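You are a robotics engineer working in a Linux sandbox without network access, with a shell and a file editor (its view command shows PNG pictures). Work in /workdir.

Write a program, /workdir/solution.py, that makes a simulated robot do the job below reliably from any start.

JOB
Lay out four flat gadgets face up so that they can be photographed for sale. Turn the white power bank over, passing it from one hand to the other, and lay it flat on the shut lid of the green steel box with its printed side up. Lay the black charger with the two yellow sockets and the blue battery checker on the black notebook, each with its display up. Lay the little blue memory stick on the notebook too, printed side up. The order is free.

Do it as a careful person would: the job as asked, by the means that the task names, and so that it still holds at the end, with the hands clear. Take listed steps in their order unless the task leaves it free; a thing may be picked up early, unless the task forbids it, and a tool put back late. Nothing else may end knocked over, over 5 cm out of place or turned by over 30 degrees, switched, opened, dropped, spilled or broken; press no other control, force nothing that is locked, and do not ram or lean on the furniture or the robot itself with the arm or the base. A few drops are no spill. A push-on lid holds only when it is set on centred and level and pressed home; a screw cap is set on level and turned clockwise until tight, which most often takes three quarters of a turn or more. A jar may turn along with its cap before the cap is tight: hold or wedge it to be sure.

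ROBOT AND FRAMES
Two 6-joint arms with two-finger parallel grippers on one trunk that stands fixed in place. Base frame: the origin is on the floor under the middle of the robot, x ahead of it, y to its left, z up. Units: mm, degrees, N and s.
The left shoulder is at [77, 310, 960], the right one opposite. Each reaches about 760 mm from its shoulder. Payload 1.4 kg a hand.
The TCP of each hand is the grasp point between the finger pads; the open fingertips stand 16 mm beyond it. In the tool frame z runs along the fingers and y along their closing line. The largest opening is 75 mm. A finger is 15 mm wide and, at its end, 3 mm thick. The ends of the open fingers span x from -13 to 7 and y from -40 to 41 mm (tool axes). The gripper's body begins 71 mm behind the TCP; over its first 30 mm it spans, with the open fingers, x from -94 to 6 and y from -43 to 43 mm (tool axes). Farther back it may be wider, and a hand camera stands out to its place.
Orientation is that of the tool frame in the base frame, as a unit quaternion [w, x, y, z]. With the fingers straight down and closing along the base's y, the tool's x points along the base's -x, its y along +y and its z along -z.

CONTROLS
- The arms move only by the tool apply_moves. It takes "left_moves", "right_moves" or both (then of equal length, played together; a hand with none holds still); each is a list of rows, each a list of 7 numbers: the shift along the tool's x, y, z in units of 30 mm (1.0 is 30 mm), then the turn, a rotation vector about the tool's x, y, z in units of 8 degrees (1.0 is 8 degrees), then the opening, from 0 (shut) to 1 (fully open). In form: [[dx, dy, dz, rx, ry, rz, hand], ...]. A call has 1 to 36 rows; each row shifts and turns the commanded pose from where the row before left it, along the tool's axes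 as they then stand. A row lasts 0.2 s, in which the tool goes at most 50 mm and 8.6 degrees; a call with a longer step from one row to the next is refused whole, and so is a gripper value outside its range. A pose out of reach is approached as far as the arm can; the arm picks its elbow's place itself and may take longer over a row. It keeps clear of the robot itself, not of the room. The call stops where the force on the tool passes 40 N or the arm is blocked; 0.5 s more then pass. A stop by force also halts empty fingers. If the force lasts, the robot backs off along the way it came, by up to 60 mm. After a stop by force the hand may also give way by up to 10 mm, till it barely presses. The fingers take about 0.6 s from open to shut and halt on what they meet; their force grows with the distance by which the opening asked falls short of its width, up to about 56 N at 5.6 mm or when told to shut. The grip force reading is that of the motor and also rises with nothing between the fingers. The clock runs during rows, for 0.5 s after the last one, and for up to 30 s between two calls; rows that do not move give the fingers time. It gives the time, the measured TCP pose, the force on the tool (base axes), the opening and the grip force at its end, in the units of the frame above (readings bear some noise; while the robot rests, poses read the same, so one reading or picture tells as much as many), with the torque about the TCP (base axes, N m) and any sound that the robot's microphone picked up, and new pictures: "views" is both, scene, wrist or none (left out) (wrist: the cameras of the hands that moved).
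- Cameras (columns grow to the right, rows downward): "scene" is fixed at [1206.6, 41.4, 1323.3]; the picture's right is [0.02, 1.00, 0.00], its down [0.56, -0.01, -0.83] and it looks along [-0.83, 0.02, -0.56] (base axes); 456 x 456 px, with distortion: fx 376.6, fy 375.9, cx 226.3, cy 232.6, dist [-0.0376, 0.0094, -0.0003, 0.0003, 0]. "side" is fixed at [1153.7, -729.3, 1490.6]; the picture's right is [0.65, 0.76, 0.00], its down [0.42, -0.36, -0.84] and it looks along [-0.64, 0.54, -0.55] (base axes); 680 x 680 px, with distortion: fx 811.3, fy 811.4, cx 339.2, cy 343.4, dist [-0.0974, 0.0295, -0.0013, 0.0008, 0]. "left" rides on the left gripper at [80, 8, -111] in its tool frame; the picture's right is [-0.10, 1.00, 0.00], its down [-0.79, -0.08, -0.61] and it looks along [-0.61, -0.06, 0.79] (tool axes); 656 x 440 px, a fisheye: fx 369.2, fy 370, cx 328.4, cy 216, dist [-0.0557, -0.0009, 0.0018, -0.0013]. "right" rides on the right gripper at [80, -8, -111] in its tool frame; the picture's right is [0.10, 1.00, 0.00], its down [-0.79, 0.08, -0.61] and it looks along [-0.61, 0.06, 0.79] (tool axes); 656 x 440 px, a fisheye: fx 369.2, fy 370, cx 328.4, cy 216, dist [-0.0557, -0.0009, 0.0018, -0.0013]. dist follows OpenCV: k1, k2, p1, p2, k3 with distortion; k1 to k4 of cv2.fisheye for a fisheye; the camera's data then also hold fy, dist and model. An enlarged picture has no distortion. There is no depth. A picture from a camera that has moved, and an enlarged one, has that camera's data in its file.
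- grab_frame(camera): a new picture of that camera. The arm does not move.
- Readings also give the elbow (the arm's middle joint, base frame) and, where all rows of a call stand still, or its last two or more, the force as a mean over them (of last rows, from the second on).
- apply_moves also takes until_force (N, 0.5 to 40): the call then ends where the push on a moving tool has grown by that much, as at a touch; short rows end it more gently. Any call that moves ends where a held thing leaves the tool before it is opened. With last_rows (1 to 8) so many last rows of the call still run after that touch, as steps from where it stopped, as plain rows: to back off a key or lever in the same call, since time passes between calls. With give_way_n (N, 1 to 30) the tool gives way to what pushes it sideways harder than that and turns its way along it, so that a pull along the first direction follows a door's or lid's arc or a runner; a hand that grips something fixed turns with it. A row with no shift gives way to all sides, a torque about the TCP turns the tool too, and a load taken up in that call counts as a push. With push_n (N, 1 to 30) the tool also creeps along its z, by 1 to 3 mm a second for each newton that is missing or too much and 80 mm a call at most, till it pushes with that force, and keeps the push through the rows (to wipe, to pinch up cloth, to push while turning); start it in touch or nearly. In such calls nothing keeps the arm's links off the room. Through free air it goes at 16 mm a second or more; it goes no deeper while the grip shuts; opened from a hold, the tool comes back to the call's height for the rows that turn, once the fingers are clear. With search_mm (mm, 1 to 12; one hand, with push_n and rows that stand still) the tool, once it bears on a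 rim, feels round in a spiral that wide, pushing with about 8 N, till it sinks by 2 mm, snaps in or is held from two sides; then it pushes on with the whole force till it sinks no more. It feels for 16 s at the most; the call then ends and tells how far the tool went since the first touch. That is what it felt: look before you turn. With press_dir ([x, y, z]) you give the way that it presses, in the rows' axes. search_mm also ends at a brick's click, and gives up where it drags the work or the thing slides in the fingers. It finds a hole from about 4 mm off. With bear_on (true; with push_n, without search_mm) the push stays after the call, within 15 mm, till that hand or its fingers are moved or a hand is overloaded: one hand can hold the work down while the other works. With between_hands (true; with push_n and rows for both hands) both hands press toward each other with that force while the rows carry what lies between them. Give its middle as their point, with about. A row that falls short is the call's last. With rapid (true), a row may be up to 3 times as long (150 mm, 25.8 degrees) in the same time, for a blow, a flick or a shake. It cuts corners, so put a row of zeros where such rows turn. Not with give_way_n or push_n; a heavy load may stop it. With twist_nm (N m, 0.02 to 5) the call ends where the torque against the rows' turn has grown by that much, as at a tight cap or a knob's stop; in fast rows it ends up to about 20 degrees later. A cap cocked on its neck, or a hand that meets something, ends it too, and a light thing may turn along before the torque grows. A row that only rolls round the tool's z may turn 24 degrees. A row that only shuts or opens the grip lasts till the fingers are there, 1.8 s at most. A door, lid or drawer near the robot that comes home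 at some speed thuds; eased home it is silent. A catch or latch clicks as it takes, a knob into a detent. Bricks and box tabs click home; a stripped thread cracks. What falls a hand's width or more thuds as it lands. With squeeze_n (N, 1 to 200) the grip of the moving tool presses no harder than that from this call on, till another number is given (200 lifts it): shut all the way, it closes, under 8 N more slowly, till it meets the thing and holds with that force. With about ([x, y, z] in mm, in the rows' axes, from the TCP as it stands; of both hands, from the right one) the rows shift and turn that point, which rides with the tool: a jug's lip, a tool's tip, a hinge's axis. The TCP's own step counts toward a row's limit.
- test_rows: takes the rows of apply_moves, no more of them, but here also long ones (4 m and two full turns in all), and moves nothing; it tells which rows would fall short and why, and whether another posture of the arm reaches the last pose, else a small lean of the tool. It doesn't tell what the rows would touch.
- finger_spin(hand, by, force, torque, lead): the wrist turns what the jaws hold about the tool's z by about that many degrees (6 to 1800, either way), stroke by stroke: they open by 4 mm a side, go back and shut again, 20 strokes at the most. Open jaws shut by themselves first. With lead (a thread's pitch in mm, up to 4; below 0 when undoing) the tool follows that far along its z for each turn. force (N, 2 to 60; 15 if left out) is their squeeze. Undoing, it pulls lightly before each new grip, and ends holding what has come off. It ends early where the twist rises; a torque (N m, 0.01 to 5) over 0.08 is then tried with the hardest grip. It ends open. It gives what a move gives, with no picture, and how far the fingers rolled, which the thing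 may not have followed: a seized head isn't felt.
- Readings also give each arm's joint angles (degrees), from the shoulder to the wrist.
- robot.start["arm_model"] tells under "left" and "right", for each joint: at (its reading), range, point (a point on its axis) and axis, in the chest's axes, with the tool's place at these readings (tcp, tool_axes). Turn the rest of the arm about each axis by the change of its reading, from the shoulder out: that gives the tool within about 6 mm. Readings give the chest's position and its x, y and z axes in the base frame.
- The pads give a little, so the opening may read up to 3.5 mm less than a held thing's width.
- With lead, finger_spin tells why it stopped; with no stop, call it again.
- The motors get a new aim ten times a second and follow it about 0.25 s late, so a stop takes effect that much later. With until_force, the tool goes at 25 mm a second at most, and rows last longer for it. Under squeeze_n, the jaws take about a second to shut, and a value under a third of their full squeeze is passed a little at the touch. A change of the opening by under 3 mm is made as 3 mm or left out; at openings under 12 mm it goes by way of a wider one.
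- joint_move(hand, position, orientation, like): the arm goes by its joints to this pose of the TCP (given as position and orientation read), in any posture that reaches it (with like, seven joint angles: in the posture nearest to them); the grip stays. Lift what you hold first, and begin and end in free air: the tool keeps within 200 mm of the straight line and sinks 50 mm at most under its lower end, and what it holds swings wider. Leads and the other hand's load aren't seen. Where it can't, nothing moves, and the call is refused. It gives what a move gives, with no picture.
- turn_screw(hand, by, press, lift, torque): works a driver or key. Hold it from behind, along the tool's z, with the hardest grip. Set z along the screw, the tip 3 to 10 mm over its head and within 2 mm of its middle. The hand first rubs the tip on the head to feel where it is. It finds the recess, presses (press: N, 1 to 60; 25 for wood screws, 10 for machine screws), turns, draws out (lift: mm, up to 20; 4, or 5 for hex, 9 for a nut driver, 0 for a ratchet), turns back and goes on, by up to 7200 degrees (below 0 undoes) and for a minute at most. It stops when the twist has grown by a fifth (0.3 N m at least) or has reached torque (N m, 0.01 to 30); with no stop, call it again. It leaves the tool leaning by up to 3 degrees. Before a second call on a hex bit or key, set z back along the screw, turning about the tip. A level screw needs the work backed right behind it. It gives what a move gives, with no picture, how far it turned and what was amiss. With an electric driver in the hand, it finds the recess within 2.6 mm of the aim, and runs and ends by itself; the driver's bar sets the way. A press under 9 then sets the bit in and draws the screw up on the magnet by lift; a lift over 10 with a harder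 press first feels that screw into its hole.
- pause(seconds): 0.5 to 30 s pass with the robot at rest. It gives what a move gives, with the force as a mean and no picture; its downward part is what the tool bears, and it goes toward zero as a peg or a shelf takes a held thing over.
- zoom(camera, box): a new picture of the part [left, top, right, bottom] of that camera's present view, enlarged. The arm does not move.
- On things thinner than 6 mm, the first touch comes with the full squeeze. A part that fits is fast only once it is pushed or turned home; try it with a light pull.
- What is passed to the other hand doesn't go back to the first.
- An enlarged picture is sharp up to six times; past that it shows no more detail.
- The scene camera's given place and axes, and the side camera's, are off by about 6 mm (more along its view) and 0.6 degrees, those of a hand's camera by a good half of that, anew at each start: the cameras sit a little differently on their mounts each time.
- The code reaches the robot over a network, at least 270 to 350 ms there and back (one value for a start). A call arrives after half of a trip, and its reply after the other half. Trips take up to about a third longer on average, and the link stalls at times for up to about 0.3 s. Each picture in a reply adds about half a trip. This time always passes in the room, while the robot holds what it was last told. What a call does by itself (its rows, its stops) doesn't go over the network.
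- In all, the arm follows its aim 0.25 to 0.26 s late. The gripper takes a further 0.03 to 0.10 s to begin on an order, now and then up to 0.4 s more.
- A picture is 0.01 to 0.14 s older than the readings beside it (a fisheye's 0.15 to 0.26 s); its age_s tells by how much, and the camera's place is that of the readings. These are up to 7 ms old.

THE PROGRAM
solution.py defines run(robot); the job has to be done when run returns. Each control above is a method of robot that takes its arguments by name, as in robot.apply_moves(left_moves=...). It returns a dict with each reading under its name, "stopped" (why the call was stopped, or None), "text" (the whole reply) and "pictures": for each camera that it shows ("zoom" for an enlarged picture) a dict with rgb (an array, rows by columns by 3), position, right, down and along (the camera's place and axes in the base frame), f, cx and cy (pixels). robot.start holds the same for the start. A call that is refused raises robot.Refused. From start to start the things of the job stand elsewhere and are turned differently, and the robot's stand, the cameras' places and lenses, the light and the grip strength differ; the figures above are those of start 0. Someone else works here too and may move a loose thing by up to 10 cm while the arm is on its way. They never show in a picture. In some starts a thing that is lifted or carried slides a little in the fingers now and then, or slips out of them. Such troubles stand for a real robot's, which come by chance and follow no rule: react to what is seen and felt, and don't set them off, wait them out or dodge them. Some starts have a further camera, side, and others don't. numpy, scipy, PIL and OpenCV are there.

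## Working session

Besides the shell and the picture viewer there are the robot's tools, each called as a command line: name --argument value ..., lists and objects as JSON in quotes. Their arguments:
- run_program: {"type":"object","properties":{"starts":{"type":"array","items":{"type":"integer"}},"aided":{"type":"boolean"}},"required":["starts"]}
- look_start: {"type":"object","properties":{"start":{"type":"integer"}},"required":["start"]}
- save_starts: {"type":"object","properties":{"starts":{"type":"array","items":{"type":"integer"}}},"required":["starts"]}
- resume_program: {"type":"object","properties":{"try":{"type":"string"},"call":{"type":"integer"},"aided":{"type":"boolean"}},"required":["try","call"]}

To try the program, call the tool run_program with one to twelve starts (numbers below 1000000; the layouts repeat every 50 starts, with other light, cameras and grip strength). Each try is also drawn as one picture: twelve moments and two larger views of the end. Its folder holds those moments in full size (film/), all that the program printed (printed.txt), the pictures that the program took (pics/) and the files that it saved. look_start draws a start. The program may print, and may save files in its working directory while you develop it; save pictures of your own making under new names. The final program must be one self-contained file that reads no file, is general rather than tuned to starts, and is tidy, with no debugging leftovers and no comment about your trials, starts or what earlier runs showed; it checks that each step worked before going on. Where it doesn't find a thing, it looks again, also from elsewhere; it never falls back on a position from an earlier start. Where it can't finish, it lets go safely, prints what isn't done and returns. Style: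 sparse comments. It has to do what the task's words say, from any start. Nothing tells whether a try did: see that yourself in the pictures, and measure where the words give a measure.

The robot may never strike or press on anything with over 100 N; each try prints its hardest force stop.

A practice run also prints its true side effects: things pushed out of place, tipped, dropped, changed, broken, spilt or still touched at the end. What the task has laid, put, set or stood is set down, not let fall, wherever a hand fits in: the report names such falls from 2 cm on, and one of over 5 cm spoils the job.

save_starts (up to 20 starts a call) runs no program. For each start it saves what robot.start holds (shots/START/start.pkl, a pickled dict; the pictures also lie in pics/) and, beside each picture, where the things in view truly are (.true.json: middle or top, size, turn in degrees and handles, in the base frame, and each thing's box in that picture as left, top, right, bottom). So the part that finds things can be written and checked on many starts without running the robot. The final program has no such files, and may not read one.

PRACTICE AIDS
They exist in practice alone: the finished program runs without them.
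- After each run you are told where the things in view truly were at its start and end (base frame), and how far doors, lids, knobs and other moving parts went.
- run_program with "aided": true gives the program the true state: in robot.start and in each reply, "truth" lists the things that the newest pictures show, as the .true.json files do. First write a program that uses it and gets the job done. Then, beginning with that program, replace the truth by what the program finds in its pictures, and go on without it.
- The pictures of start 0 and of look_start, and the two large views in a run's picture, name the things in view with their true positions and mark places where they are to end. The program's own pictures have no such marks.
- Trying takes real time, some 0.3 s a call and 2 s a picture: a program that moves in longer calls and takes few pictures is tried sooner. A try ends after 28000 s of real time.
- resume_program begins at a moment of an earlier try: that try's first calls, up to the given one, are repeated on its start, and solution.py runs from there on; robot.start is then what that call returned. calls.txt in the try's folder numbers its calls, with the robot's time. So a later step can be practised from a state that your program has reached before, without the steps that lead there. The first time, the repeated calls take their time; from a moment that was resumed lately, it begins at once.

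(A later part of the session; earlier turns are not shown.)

```bash
cd /workdir; awk '$1>=176' runs/013_start108/log.txt | grep -E "STOP|SOUND|plan_|None box|pass_over|held|travel\(right|!! bank|lay\(|print power|slide\(" | grep -v "225.0" | cut -c1-230
```

```text
 183  306.8     print power bank 0.002
 184  306.8     <- None box[429.3 199.8 756.5 y-0.1] notebook[668.0 -125.8 726.5 y16.3] bank[438.7 40.5 728.0 y-2.7] stick[617.7 -189.0 737.5 y14.4] checker[710.8 -151.3 742.0 y16.7] charger[616.0 -98.8 749.5 y16.9] edge 279.0
 184  306.8     plan_slide((right), power bank) -> (right, <438.7 40.5 752.0 az-60.0 t-0.0 r0.0>, [  0. -20.   0.]) 
 184  306.8     slide(power bank, right, <438.7 40.5 752.0 az-60.0 t-0.0 r0.0>, [  0. -20.   0.])
 184  306.8         travel(right, <438.7 40.5 812.0 az-60.0 t-0.0 r0.0>, 34.00)
 202  334.8     print power bank 0.001
 203  334.8     <- None box[429.3 199.7 756.5 y-0.2] notebook[668.0 -125.9 726.5 y16.2] bank[440.1 29.7 728.0 y1.5] stick[618.1 -188.9 737.5 y13.7] checker[710.8 -151.3 742.0 y16.7] charger[616.0 -98.8 749.5 y16.9] edge 279.0
 203  334.8         travel(right, <399.5 28.7 802.3 az1.5 t-34.0 r0.0>, 75)
 210  351.2     pass_over(power bank)
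 210  351.2       plan_pass(power bank, right, <-29.1 0.0 9.7 az-0.0 t-34.0 r0.0>, left, ([ 13.3  -0.  -10.1] [ 39.    0.  175.7])) -> ([ 440. -100.  890.] [ 89.4  11.8 -11.8]) 
 210  351.2       travel(right, ([ 411.9 -109.7  897.5] [ 49.2 117.  107.9]))
 211  355.8         STOPPED stopped in row 17 (right hand): the held thing left the tool; the commanded pose is now the measured one
 211  355.8         !! travel: Setback the right arm was stopped: stopped in row 17 (right hand): the held thing left the tool; the commanded pose is now the measured one
 211  355.8       !! pass_over: Setback the right arm was stopped: stopped in row 17 (right hand): the held thing left the tool; the commanded pose is now the measured one
 211  355.8     !! bank_step: Setback the right arm was stopped: stopped in row 17 (right hand): the held thing left the tool; the commanded pose is now the measured one
 222  365.1     print power bank 0.282
 223  365.1     <- None box[429.0 200.9 756.5 y-0.0] notebook[668.0 -125.9 726.5 y16.2] stick[617.3 -189.1 737.5 y15.4] checker[710.8 -151.3 742.0 y16.7] charger[616.0 -98.8 749.5 y16.9] bank[490.0 59.3 728.0 y167.8] edge 279.0
 223  365.1     plan_slide((right), power bank) -> (right, <488.3 52.7 752.5 az75.0 t-27.0 r0.0>, [-10. -70.   0.]) 
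 223  365.1     slide(power bank, right, <488.3 52.7 752.5 az75.0 t-27.0 r0.0>, [-10. -70.   0.])
 223  365.1         travel(right, <485.7 43.0 815.6 az75.0 t-27.0 r0.0>, 34.00)
 240  394.2     print power bank 0.205
 241  394.2     <- None box[429.0 200.5 756.5 y-0.3] notebook[668.0 -125.9 726.5 y16.2] stick[617.2 -189.1 737.5 y15.4] checker[710.8 -151.3 742.0 y16.7] charger[616.0 -98.8 749.5 y16.9] bank[485.7 8.7 728.0 y4.6] edge 279.0
 241  394.2         travel(right, <451.6 6.0 799.9 az4.6 t-20.0 r0.0>, 75)
 249  413.0     pass_over(power bank)
 249  413.0       plan_pass(power bank, right, <-27.2 0.0 9.3 az-0.0 t-20.0 r0.0>, left, ([ 13.3  -0.  -10.1] [ 39.    0.  175.7])) -> ([400. -60. 910.] [ 89.4  11.8 -11.8]) 
 249  413.0       travel(right, ([373.7 -69.3 917. ] [ 37.5 124.7 119.1]))
 252  422.2       held [-0.2 -1.  -1.3  0.4  0.6 -0.6] 0.76
 254  425.7       held [ 1.   0.3  1.2 -0.2 -0.1  0.1] 0.70
 256  428.6       held [-0.   0.2 -0.  -0.1  0.  -0.3] 0.70
 262  443.1       lay(left, [435.0 -60.0 728.0 y-80.0], None, True)
 276  460.9     print power bank 0.001
 277  460.9     <- None box[429.0 200.5 756.5 y-0.3] notebook[668.0 -125.9 726.5 y16.2] stick[617.3 -189.1 737.5 y15.4] checker[710.8 -151.3 742.0 y16.7] charger[616.0 -98.8 749.5 y16.9] bank[431.2 -52.9 728.0 y-80.2] edge 279.0
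 277  460.9         travel(right, <437.0 -86.5 799.9 az99.8 t-20.0 r0.0>, 75)
 284  478.6     pass_over(power bank)
 284  478.6       plan_pass(power bank, right, <-26.9 0.0 10.8 az-0.0 t-20.0 r0.0>, left, ([ 13.3  -0.  -10.1] [ 39.    0.  175.7])) -> ([400. -60. 910.] [ 89.4  11.8 -11.8]) 
 284  478.6       travel(right, ([374.  -70.8 917. ] [ 37.5 124.7 119.1]))
 285  485.0         STOPPED stopped in row 25 (right hand): the held thing left the tool; the commanded pose is now the measured one
 285  485.0         !! travel: Setback the right arm was stopped: stopped in row 25 (right hand): the held thing left the tool; the commanded pose is now the measured one
 285  485.0       !! pass_over: Setback the right arm was stopped: stopped in row 25 (right hand): the held thing left the tool; the commanded pose is now the measured one
 285  485.0     !! bank_step: Setback the right arm was stopped: stopped in row 25 (right hand): the held thing left the tool; the commanded pose is now the measured one
 295  494.3       travel(right, <389.6 -80.6 870.0 az33.7 t-0.0 r0.0>, 75.00)
 299  505.4     print power bank 0.002
 300  505.4     <- None box[429.1 200.8 756.5 y-0.5] notebook[668.0 -125.9 726.5 y16.2] stick[617.3 -189.1 737.5 y15.5] checker[710.8 -151.3 742.0 y16.7] charger[616.0 -98.8 749.5 y16.9] bank[331.7 67.3 728.0 y153.7] edge 280.0
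 300  505.4     plan_slide((right), power bank) -> (right, <331.7 67.3 752.0 az-60.0 t-0.0 r0.0>, [ 40. -50.   0.]) 
 300  505.4     slide(power bank, right, <331.7 67.3 752.0 az-60.0 t-0.0 r0.0>, [ 40. -50.   0.])
 300  505.4         travel(right, <331.7 67.3 812.0 az-60.0 t-0.0 r0.0>, 34.00)
 318  532.1     print power bank 0.001
 319  532.1     <- None box[429.1 200.8 756.5 y-0.4] notebook[668.0 -125.9 726.5 y16.3] stick[617.2 -189.1 737.5 y15.5] checker[710.8 -151.3 742.0 y16.7] charger[616.0 -98.8 749.5 y16.9] bank[373.9 28.8 728.0 y156.4] edge 279.0
 319  532.1         travel(right, <400.6 17.1 798.6 az156.4 t-10.0 r0.0>, 75)
 330  557.3     pass_over(power bank)
 330  557.3       plan_pass(power bank, right, <-25.1 0.0 9.5 az-0.0 t-10.0 r0.0>, left, ([ 13.3  -0.  -10.1] [ 39.    0.  175.7])) -> ([400. -20. 910.] [ 89.4  11.8 -11.8]) 
 330  557.3       travel(right, ([375.8 -29.5 916.5] [ -27.  -124.7 -121.9]))
 333  570.0       held [-4.4  1.8  0.  -1.5  0.3  0.7] 0.79
 336  574.4       held [ 1.9 -1.  -1.5 -0.1  0.5  0.2] 0.66
 339  578.0       held [ 0.1  0.   0.8 -0.1 -0.  -0.1] 0.63
 345  592.8     lay(left, [429.1 205.8 802.0 y-0.4], box)
 360  608.5     print power bank 0.218
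 361  608.5     <- None box[429.1 200.8 756.5 y-0.4] notebook[668.0 -125.9 726.5 y16.2] stick[617.2 -189.1 737.5 y15.5] checker[710.8 -151.3 742.0 y16.7] charger[616.0 -98.8 749.5 y16.9] bank[425.2 203.0 802.0 y-0.2] edge 279.0
```

View /workdir/runs/013_start108/film.png

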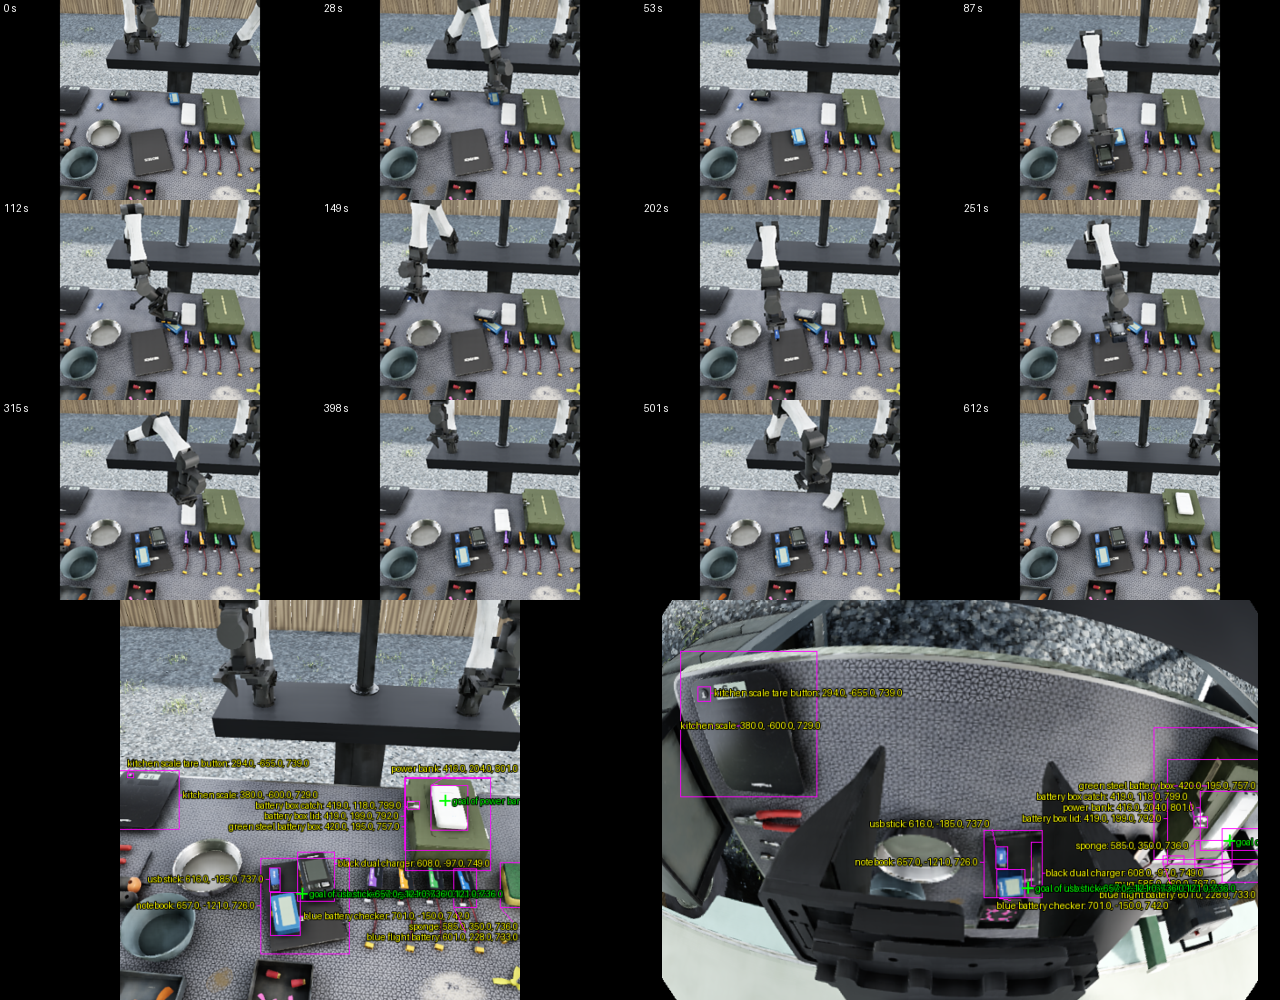

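```bash
cd /workdir && wc -l src/*.py && cat src/a_geom.py src/b_camera.py
```

```text
  162 src/a_geom.py
  215 src/b_camera.py
  283 src/c_things.py
  328 src/d_world.py
  256 src/e_arm.py
  417 src/f_job.py
 1661 total
"""Lays three gadgets on the notebook and turns the power bank over onto the box lid."""
import itertools
from collections import Counter
from dataclasses import dataclass

import cv2
import numpy as np
from scipy.optimize import least_squares
from scipy.spatial.transform import Rotation

TABLE = 720.0
UP = np.array([0.0, 0.0, 1.0])
SIDE = {"left": 1, "right": -1}


# ---------------------------------------------------------------- geometry

def turn(vector):
    return Rotation.from_rotvec(np.asarray(vector, float), degrees=True).as_matrix()


def turn_vector(R):
    return Rotation.from_matrix(R).as_rotvec(degrees=True)


def about(axis, degrees):
    c, s = np.cos(np.radians(degrees)), np.sin(np.radians(degrees))
    i, j = (axis + 1) % 3, (axis + 2) % 3
    R = np.zeros(np.shape(degrees) + (3, 3))
    R[..., axis, axis] = 1
    R[..., i, i], R[..., i, j], R[..., j, i], R[..., j, j] = c, -s, s, c
    return R


def frame(R=np.eye(3), p=(0, 0, 0)):
    R, p = np.asarray(R), np.asarray(p)
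    T = np.zeros(np.broadcast_shapes(R.shape[:-2], p.shape[:-1]) + (4, 4))
    T[..., :3, :3], T[..., :3, 3], T[..., 3, 3] = R, p, 1
    return T


def stack(*parts):
    return np.stack(np.broadcast_arrays(*parts), -1).astype(float)


def flat(x, y, z, yaw):
    return frame(about(2, yaw), stack(x, y, z))


def yaw_of(T):
    return np.degrees(np.arctan2(T[..., 1, 0], T[..., 0, 0]))


def place(T, points):
    return points @ np.swapaxes(T[..., :3, :3], -1, -2) + T[..., None, :3, 3]


def shifted(T, by):
    return frame(T[..., :3, :3], T[..., :3, 3] + by)


def tool_frame(p, azimuth, tilt):
    """Fingers down, leaning out by tilt toward azimuth."""
    return frame(about(2, azimuth) @ about(1, 180 - np.asarray(tilt)), p)


def grid(*axes):
    return np.stack(np.meshgrid(*axes, indexing="ij"), -1).reshape(-1, len(axes)).astype(float)


def spread(half, step):
    n = int(half / step + 1e-6)
    return np.arange(-n, n + 1) * step


def distance(A, B):
    return np.linalg.norm(A[..., :3, 3] - B[..., :3, 3], axis=-1)


def inv(T):
    R = np.swapaxes(T[..., :3, :3], -1, -2)
    return frame(R, -(R @ T[..., :3, 3:])[..., 0])


# ---------------------------------------------------------------- arm model

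WRIST = np.array([44.0, 0.0, 166.3])
FLANGE = about(1, 90)
UPPER_ARM, FOREARM, FOREARM_BEND, PALM, SHOULDER = 264.0, 252.2, 13.76, 74.0, 20.0
JOINT_LOW = np.array([-140, -88, FOREARM_BEND, -88, -88, -118])
JOINT_HIGH = np.array([140, 118, 175, 88, 88, 118])


def arm_root(hand):
    return np.array([60.0, 300.0 * SIDE[hand], 960.0])


def joints_of(hand, T):
    R = T[..., :3, :3]
    w = T[..., :3, 3] - R @ WRIST - arm_root(hand)
    swing = np.degrees(np.arctan2(w[..., 1], w[..., 0]))
    M = about(2, -swing) @ R @ FLANGE.T
    pitch = np.arctan2(-M[..., 2, 0], M[..., 0, 0])
    out = np.hypot(w[..., 0], w[..., 1]) - SHOULDER - PALM * np.cos(pitch)
    rise = w[..., 2] + PALM * np.sin(pitch)
    cosine = (out ** 2 + rise ** 2 - UPPER_ARM ** 2 - FOREARM ** 2) / (2 * UPPER_ARM * FOREARM)
    bend = np.arccos(np.clip(cosine, -1, 1))
    lift = np.degrees(np.arctan2(out, rise) - np.arctan2(FOREARM * np.sin(bend), UPPER_ARM + FOREARM * np.cos(bend)))
    elbow = np.degrees(bend) + FOREARM_BEND
    return stack(swing, lift, elbow, np.degrees(pitch) + 90 - lift - elbow,
                 np.degrees(np.arcsin(np.clip(M[..., 1, 0], -1, 1))),
                 np.degrees(np.arctan2(-M[..., 1, 2], M[..., 1, 1])))


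def tool_of(hand, q):
    swing, lift, elbow, wrist, yaw, roll = np.moveaxis(q, -1, 0)
    angles = np.radians(stack(lift, lift + elbow - FOREARM_BEND, lift + elbow + wrist))
    lengths = np.array([UPPER_ARM, FOREARM, PALM])
    w = stack(SHOULDER + np.sin(angles) @ lengths, 0, np.cos(angles) @ lengths)
    R = about(2, swing) @ about(1, lift + elbow + wrist - 90) @ about(2, yaw) @ about(0, roll) @ FLANGE
    return frame(R, arm_root(hand) + (about(2, swing) @ w[..., None])[..., 0] + R @ WRIST)


def joint_room(q):
    """Degrees left to the nearest joint limit; a stretched elbow counts as one."""
    return np.minimum((q - JOINT_LOW) * [1, 1, 0.4, 1, 1, 1] - [0, 0, 4, 0, 0, 0], JOINT_HIGH - q).min(-1)


def levers(q):
    """How far the hand's middle stands out from each joint that bears its weight, in metres."""
    lift, elbow, wrist = np.moveaxis(np.radians(q[..., 1:4]), -1, 0)
    hand = (PALM + 66) * np.sin(lift + elbow + wrist)
    fore = hand + FOREARM * np.sin(lift + elbow - np.radians(FOREARM_BEND))
    return stack(0, fore + UPPER_ARM * np.sin(lift), fore, hand, 0, 0) / 1000


def read_pose(reply, hand):
    w, x, y, z = reply[hand + "_orientation"]
    return frame(Rotation.from_quat([x, y, z, w]).as_matrix(), reply[hand + "_position"])


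def rows_between(poses, grip):
    steps = np.linalg.norm(twist(poses[:-1], poses[1:]).reshape(-1, 2, 3), axis=2)
    counts = 1 + (steps / [48, 8.3]).max(1).astype(int)
    poses = np.concatenate([poses[:1], *(between(a, b, np.arange(1, n + 1) / n)
                                         for a, b, n in zip(poses, poses[1:], counts))])
    steps = inv(poses[:-1]) @ poses[1:]
    return np.c_[steps[:, :3, 3] / 30, turn_vector(steps[:, :3, :3]) / 8, np.full(len(steps), grip)].tolist()


def between(A, B, s):
    s = np.asarray(s)[:, None]
    return frame(A[:3, :3] @ turn(s * turn_vector(A[:3, :3].T @ B[:3, :3])), A[:3, 3] + s * (B[:3, 3] - A[:3, 3]))


def twist(A, B):
    """Shift and turn, in base axes, that lead from A to B."""
    return np.concatenate([B[..., :3, 3] - A[..., :3, 3], turn_vector(B[..., :3, :3] @ inv(A)[..., :3, :3])], -1)


def twisted(T, by):
    return frame(turn(by[..., 3:]) @ T[..., :3, :3], T[..., :3, 3] + by[..., :3])


# ---------------------------------------------------------------- cameras

MAT_PITCH = 14.05
MAT_WAVES = np.array([k / MAT_PITCH * about(2, a)[:2, 0] for k, first in ((3, 0), (3 ** 0.5, 30))
                      for a in (first, first + 60, first + 120)])
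WORK_LOW, WORK_HIGH = np.array([170.0, -560.0]), np.array([830.0, 420.0])

# Rim of a finger as its camera sees it, in tool axes; y counts outward from the pad.
FINGER_RIM = np.array([[13, 18.3, -58.2], [7, 7, -15], [6.7, 2, 12.9], [6.3, 0, 13.3], [-3.7, 0, 15.2],
                       [-24.7, 1.3, -1]])
FINGER_HULL = np.r_[FINGER_RIM, [[-47, 0, -31], [-94, 0, -65], [-94, 28, -65], [13, 28, -65]]]


def camera_of(picture):
    u, _, vt = np.linalg.svd(np.array([picture["right"], picture["down"], picture["along"]], float).T)
    return frame(u @ vt, picture["position"])


def camera_mount(hand):
    R = Rotation.from_matrix([[0.0971, -0.7871, -0.6092], [0.9953, 0.0768, 0.0594], [0, -0.6121, 0.7908]]).as_matrix()
    if hand == "left":
        R = np.diag([1, -1, 1]) @ R @ np.diag([-1, 1, 1])
    return frame(R, [80, 8 * SIDE[hand], -111])


def project(picture, points):
    """Pixels of points given in camera axes, and whether the picture holds them."""
    x, y, z = np.moveaxis(points, -1, 0)
    r = np.hypot(x, y) + 1e-9
    k = picture.get("dist")
    if picture.get("model") == "fisheye":
        t = np.arctan2(r, z)
        t2 = t * t
        scale = t * (1 + t2 * (k[0] + t2 * (k[1] + t2 * (k[2] + t2 * k[3])))) / r
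    else:
        scale = 1 / np.maximum(z, 1)
        if k is not None:
            r2 = (r * scale) ** 2
            scale = scale * (1 + r2 * (k[0] + r2 * k[1]))
    u, v = picture["cx"] + picture["f"] * x * scale, picture["cy"] + picture.get("fy", picture["f"]) * y * scale
    rows, columns = picture["rgb"].shape[:2]
    inside = (z > 0.2 * r) & (u > 1) & (u < columns - 2) & (v > 1) & (v < rows - 2)
    return np.stack([u, v], -1).astype(np.float32), inside


def sample(image, pixels, mode=cv2.INTER_LINEAR):
    pixels = np.asarray(pixels, np.float32)
    count = pixels.size // 2
    packed = np.zeros((-(-count // 1024) * 1024, 2), np.float32)
    packed[:count] = pixels.reshape(-1, 2)
    values = cv2.remap(image, packed.reshape(-1, 1024, 2), None, mode)
    return values.reshape((-1,) + image.shape[2:])[:count].reshape(pixels.shape[:-1] + image.shape[2:])


def blur(image, sigma):
    return cv2.GaussianBlur(np.asarray(image, np.float32), (0, 0), sigma)


def ramp(value, low, high):
    return np.clip((value - low) / (high - low), 0, 1).astype(np.float32)


def disc(size):
    size = 2 * max(1, round(size / 2)) + 1
    return cv2.getStructuringElement(cv2.MORPH_ELLIPSE, (size, size))


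def log_gray(picture):
    return np.log(picture["rgb"].mean(2, dtype=np.float32) + 10)


def zoom_boxes(picture):
    """Boxes that cover the work area at a little over a pixel a millimetre."""
    camera = camera_of(picture)
    x, y = grid(*[np.arange(a, b + 1, 20) for a, b in zip(WORK_LOW + 20, WORK_HIGH)]).T
    uv, inside = project(picture, place(inv(camera), stack(x, y, TABLE)))
    uv, limit = uv[inside], np.array(picture["rgb"].shape[1::-1])
    ray = np.r_[(WORK_LOW + WORK_HIGH) / 2, TABLE] - camera[:3, 3]
    size = int(min(limit.min(), limit[0] * 1.1 * picture["f"] * -ray[2] / (ray @ ray)))
    low, high = uv.min(0), uv.max(0)
    counts = np.ceil((high - low - 6) / (size - 6)).astype(int)
    corners = np.clip(grid(*map(np.linspace, low, high - size, counts)), 0, limit - size).astype(int)
    return [[*c.tolist(), *(c + size).tolist()] for c in corners if ((uv > c) & (uv < c + size)).all(1).sum() > 10]


def stitch(tiles):
    f = np.mean([t["f"] for t in tiles])
    shape = np.array(tiles[0]["rgb"].shape[1::-1])
    low = np.min([-np.array([t["cx"], t["cy"]]) * f / t["f"] for t in tiles], 0)
    high = np.max([(shape - [t["cx"], t["cy"]]) * f / t["f"] for t in tiles], 0)
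    size = tuple((high - low).astype(int).tolist())
    across, down = (np.minimum(np.arange(n), np.arange(n)[::-1]).astype(np.float32) for n in shape)
    fade, total, weight = np.minimum(down[:, None], across), 0, 0
    for t in tiles:
        k = f / t["f"]
        M = np.array([[k, 0, -t["cx"] * k - low[0]], [0, k, -t["cy"] * k - low[1]]])
        w = cv2.warpAffine(fade, M, size)
        rgb = cv2.warpAffine(t["rgb"], M, size, flags=cv2.INTER_CUBIC, borderMode=cv2.BORDER_REPLICATE)
        total, weight = total + rgb * w[..., None], weight + w
    rgb = (total / np.maximum(weight, 1e-3)[..., None]).astype(np.uint8)
    return dict(rgb=rgb, f=f, cx=-low[0], cy=-low[1], blind=(weight < 1).astype(np.uint8))


def finger_points(points, width, side):
    return (points + [0, width / 2, 0]) * [1, side, 1]


def mask_hand(picture, mount, width, load=None):
    """Marks the fingers, and what they hold, as blind spots of a hand's picture."""
    blind = np.zeros(picture["rgb"].shape[:2], np.uint8)
    for hull in [finger_points(FINGER_HULL, width, side) for side in (-1, 1)] + ([] if load is None else [load]):
        dense = (hull[:, None, None] + (hull - hull[:, None])[:, :, None] * np.linspace(0, 1, 6)[:, None])
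        uv, _ = project(picture, place(inv(mount), dense.reshape(-1, 3)))
        cv2.fillConvexPoly(blind, cv2.convexHull(uv.astype(np.int32)), 1)
    return dict(picture, blind=cv2.dilate(blind, disc(6)))


def fit_mount(hand, shots):
    """Where a hand's camera sits, from the outline of the fingers in (picture, opening) pairs."""
    mount = camera_mount(hand)
    pieces = [(a + (b - a) * (np.arange(n)[:, None] + 0.5) / n, (b - a) * 0.01)
              for a, b, n in zip(FINGER_RIM[:-1], FINGER_RIM[1:], (30, 30, 8, 12, 30))]
    rim = np.concatenate([np.stack([p, p + step], 1) for p, step in pieces])
    grays = [blur(log_gray(picture), 0.7) for picture, _ in shots]
    shift = np.zeros(3)
    for step, depth, reach in ((1, 3, 9), (0.4, 0.6, 1.3), (0.15, 0.25, 0.4)):
        shifts = shift + grid(spread(reach, step), spread(reach, step), spread(4 * depth, depth))
        score = 0
        for (picture, width), gray in zip(shots, grays):
            for side in (-1, 1):
                points = place(inv(mount), finger_points(rim, width, side))
                uv, _ = project(picture, points - shifts[:, None, None])
                along = uv[..., 1, :] - uv[..., 0, :]
                out = along[..., ::-1] * [-side, side] / np.linalg.norm(along, axis=-1, keepdims=True)
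                contrast = sample(gray, uv[..., 0, :] + out) - sample(gray, uv[..., 0, :] - out)
                score = score + np.clip(contrast, -0.25, 0.25).mean(-1)
        shift = shifts[score.argmax()]
    return mount @ frame(p=shift)


def on_plane(picture, camera, X, Y, z):
    uv, inside = project(picture, ((stack(X, Y, z) - camera[:3, 3]) @ camera[:3, :3]).astype(np.float32))
    if "blind" in picture:
        inside &= sample(picture["blind"], uv, cv2.INTER_NEAREST) == 0
    return uv, inside


def sharp_zone(picture, camera, least):
    """Coarse cells of the table that the picture shows with so many pixels a square millimetre."""
    X, Y = np.meshgrid(np.arange(150, 950, 10.0), np.arange(-650, 650, 10.0), indexing="ij")
    uv, inside = on_plane(picture, camera, X, Y, TABLE)
    a, b = np.gradient(uv, 10.0, axis=(0, 1))
    inside &= np.abs(a[..., 0] * b[..., 1] - a[..., 1] * b[..., 0]) > least
    return stack(X[inside], Y[inside])


def mat_response(gray, seen, low):
    """Strength and phase of each wave of the mat's pattern, in cells of 4 mm, from a 1 mm top view."""
    def cells(image):
        return blur(cv2.resize(image, (image.shape[1] // 4, image.shape[0] // 4), interpolation=cv2.INTER_AREA), 1.6)

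    detail = (gray - blur(gray, 3)) * seen
    energy = np.sqrt(cells(detail * detail)) + 0.02
    x, y = (low[i] + np.arange(gray.shape[i]) for i in (0, 1))
    waves = []
    for kx, ky in MAT_WAVES:
        carrier = np.outer(*(np.exp(-2j * np.pi * phase).astype(np.complex64) for phase in (kx * x, ky * y)))
        waves.append((cells(detail * carrier.real) + 1j * cells(detail * carrier.imag)) / energy)
    waves = np.array(waves)
    return waves, ramp(np.linalg.norm(waves, axis=0), 0.25, 0.4)


def level_camera(picture, camera):
    """True turn and height of a camera, from the regular pattern of the mat; None where that isn't clear."""
    zone = sharp_zone(picture, camera, 0.35)
    if len(zone) < 40 or np.ptp(zone, axis=0).min() < 60:
        return None
    low, cells = zone.min(0), (np.ptp(zone, axis=0) // 4).astype(int)
    X, Y = np.meshgrid(*(low[i] + np.arange(4 * cells[i]) for i in (0, 1)), indexing="ij")
    gray, camera = log_gray(picture), camera.copy()
    if camera[2, 3] - TABLE < 150:
        gray = blur(gray, 0.8)
    for lag in (2, 2, 2, 5, 12, 25, None):
        uv, seen = on_plane(picture, camera, X, Y, TABLE)
        waves, weight = mat_response(cv2.remap(gray, uv, None, cv2.INTER_CUBIC, borderMode=cv2.BORDER_REPLICATE),
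                                     seen, low)
        waves = waves * weight
        if lag is None:
            order = np.abs(waves[:3].sum((1, 2))) / (np.abs(waves[:3]).sum((1, 2)) + 1e-6)
            return camera if order.mean() > 0.85 and weight.sum() > 250 else None
        ray = stack(X[::4, ::4] + 1.5, Y[::4, ::4] + 1.5, TABLE) - camera[:3, 3]
        slope = ray[..., :2] / ray[..., 2:]
        moves = [np.cross(axis, ray) for axis in np.eye(3)] + [UP]
        phase = 2 * np.pi * np.einsum("kc,xycp->kxyp", MAT_WAVES,
                                      np.stack([m[..., :2] - slope * m[..., 2:] for m in moves], -1))
        A, change = [], []
        for a, b in ((np.s_[:, :-lag:2, ::2], np.s_[:, lag::2, ::2]), (np.s_[:, ::2, :-lag:2], np.s_[:, ::2, lag::2])):
            product = waves[b] * waves[a].conj()
            strong = np.abs(product) > 0.005
            A.append((phase[b] - phase[a])[strong])
            change.append(product[strong])
        A, change = np.concatenate(A), np.concatenate(change)
        if len(change) >= 100:
            x = robust_solve(A, np.angle(change), np.abs(change), 0.2, np.diag([1, 1, 1, 1e-5]))
            camera = frame(turn(np.degrees(x[:3])) @ camera[:3, :3], camera[:3, 3] + x[3] * UP)


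def robust_solve(A, b, weight, scale, prior, pull=0):
    w = weight
    for _ in range(5):
        x = np.linalg.solve((A.T * w) @ A + prior, (A.T * w) @ b + pull)
        w = weight / (1 + ((b - A @ x) / scale) ** 2)
    return x
```

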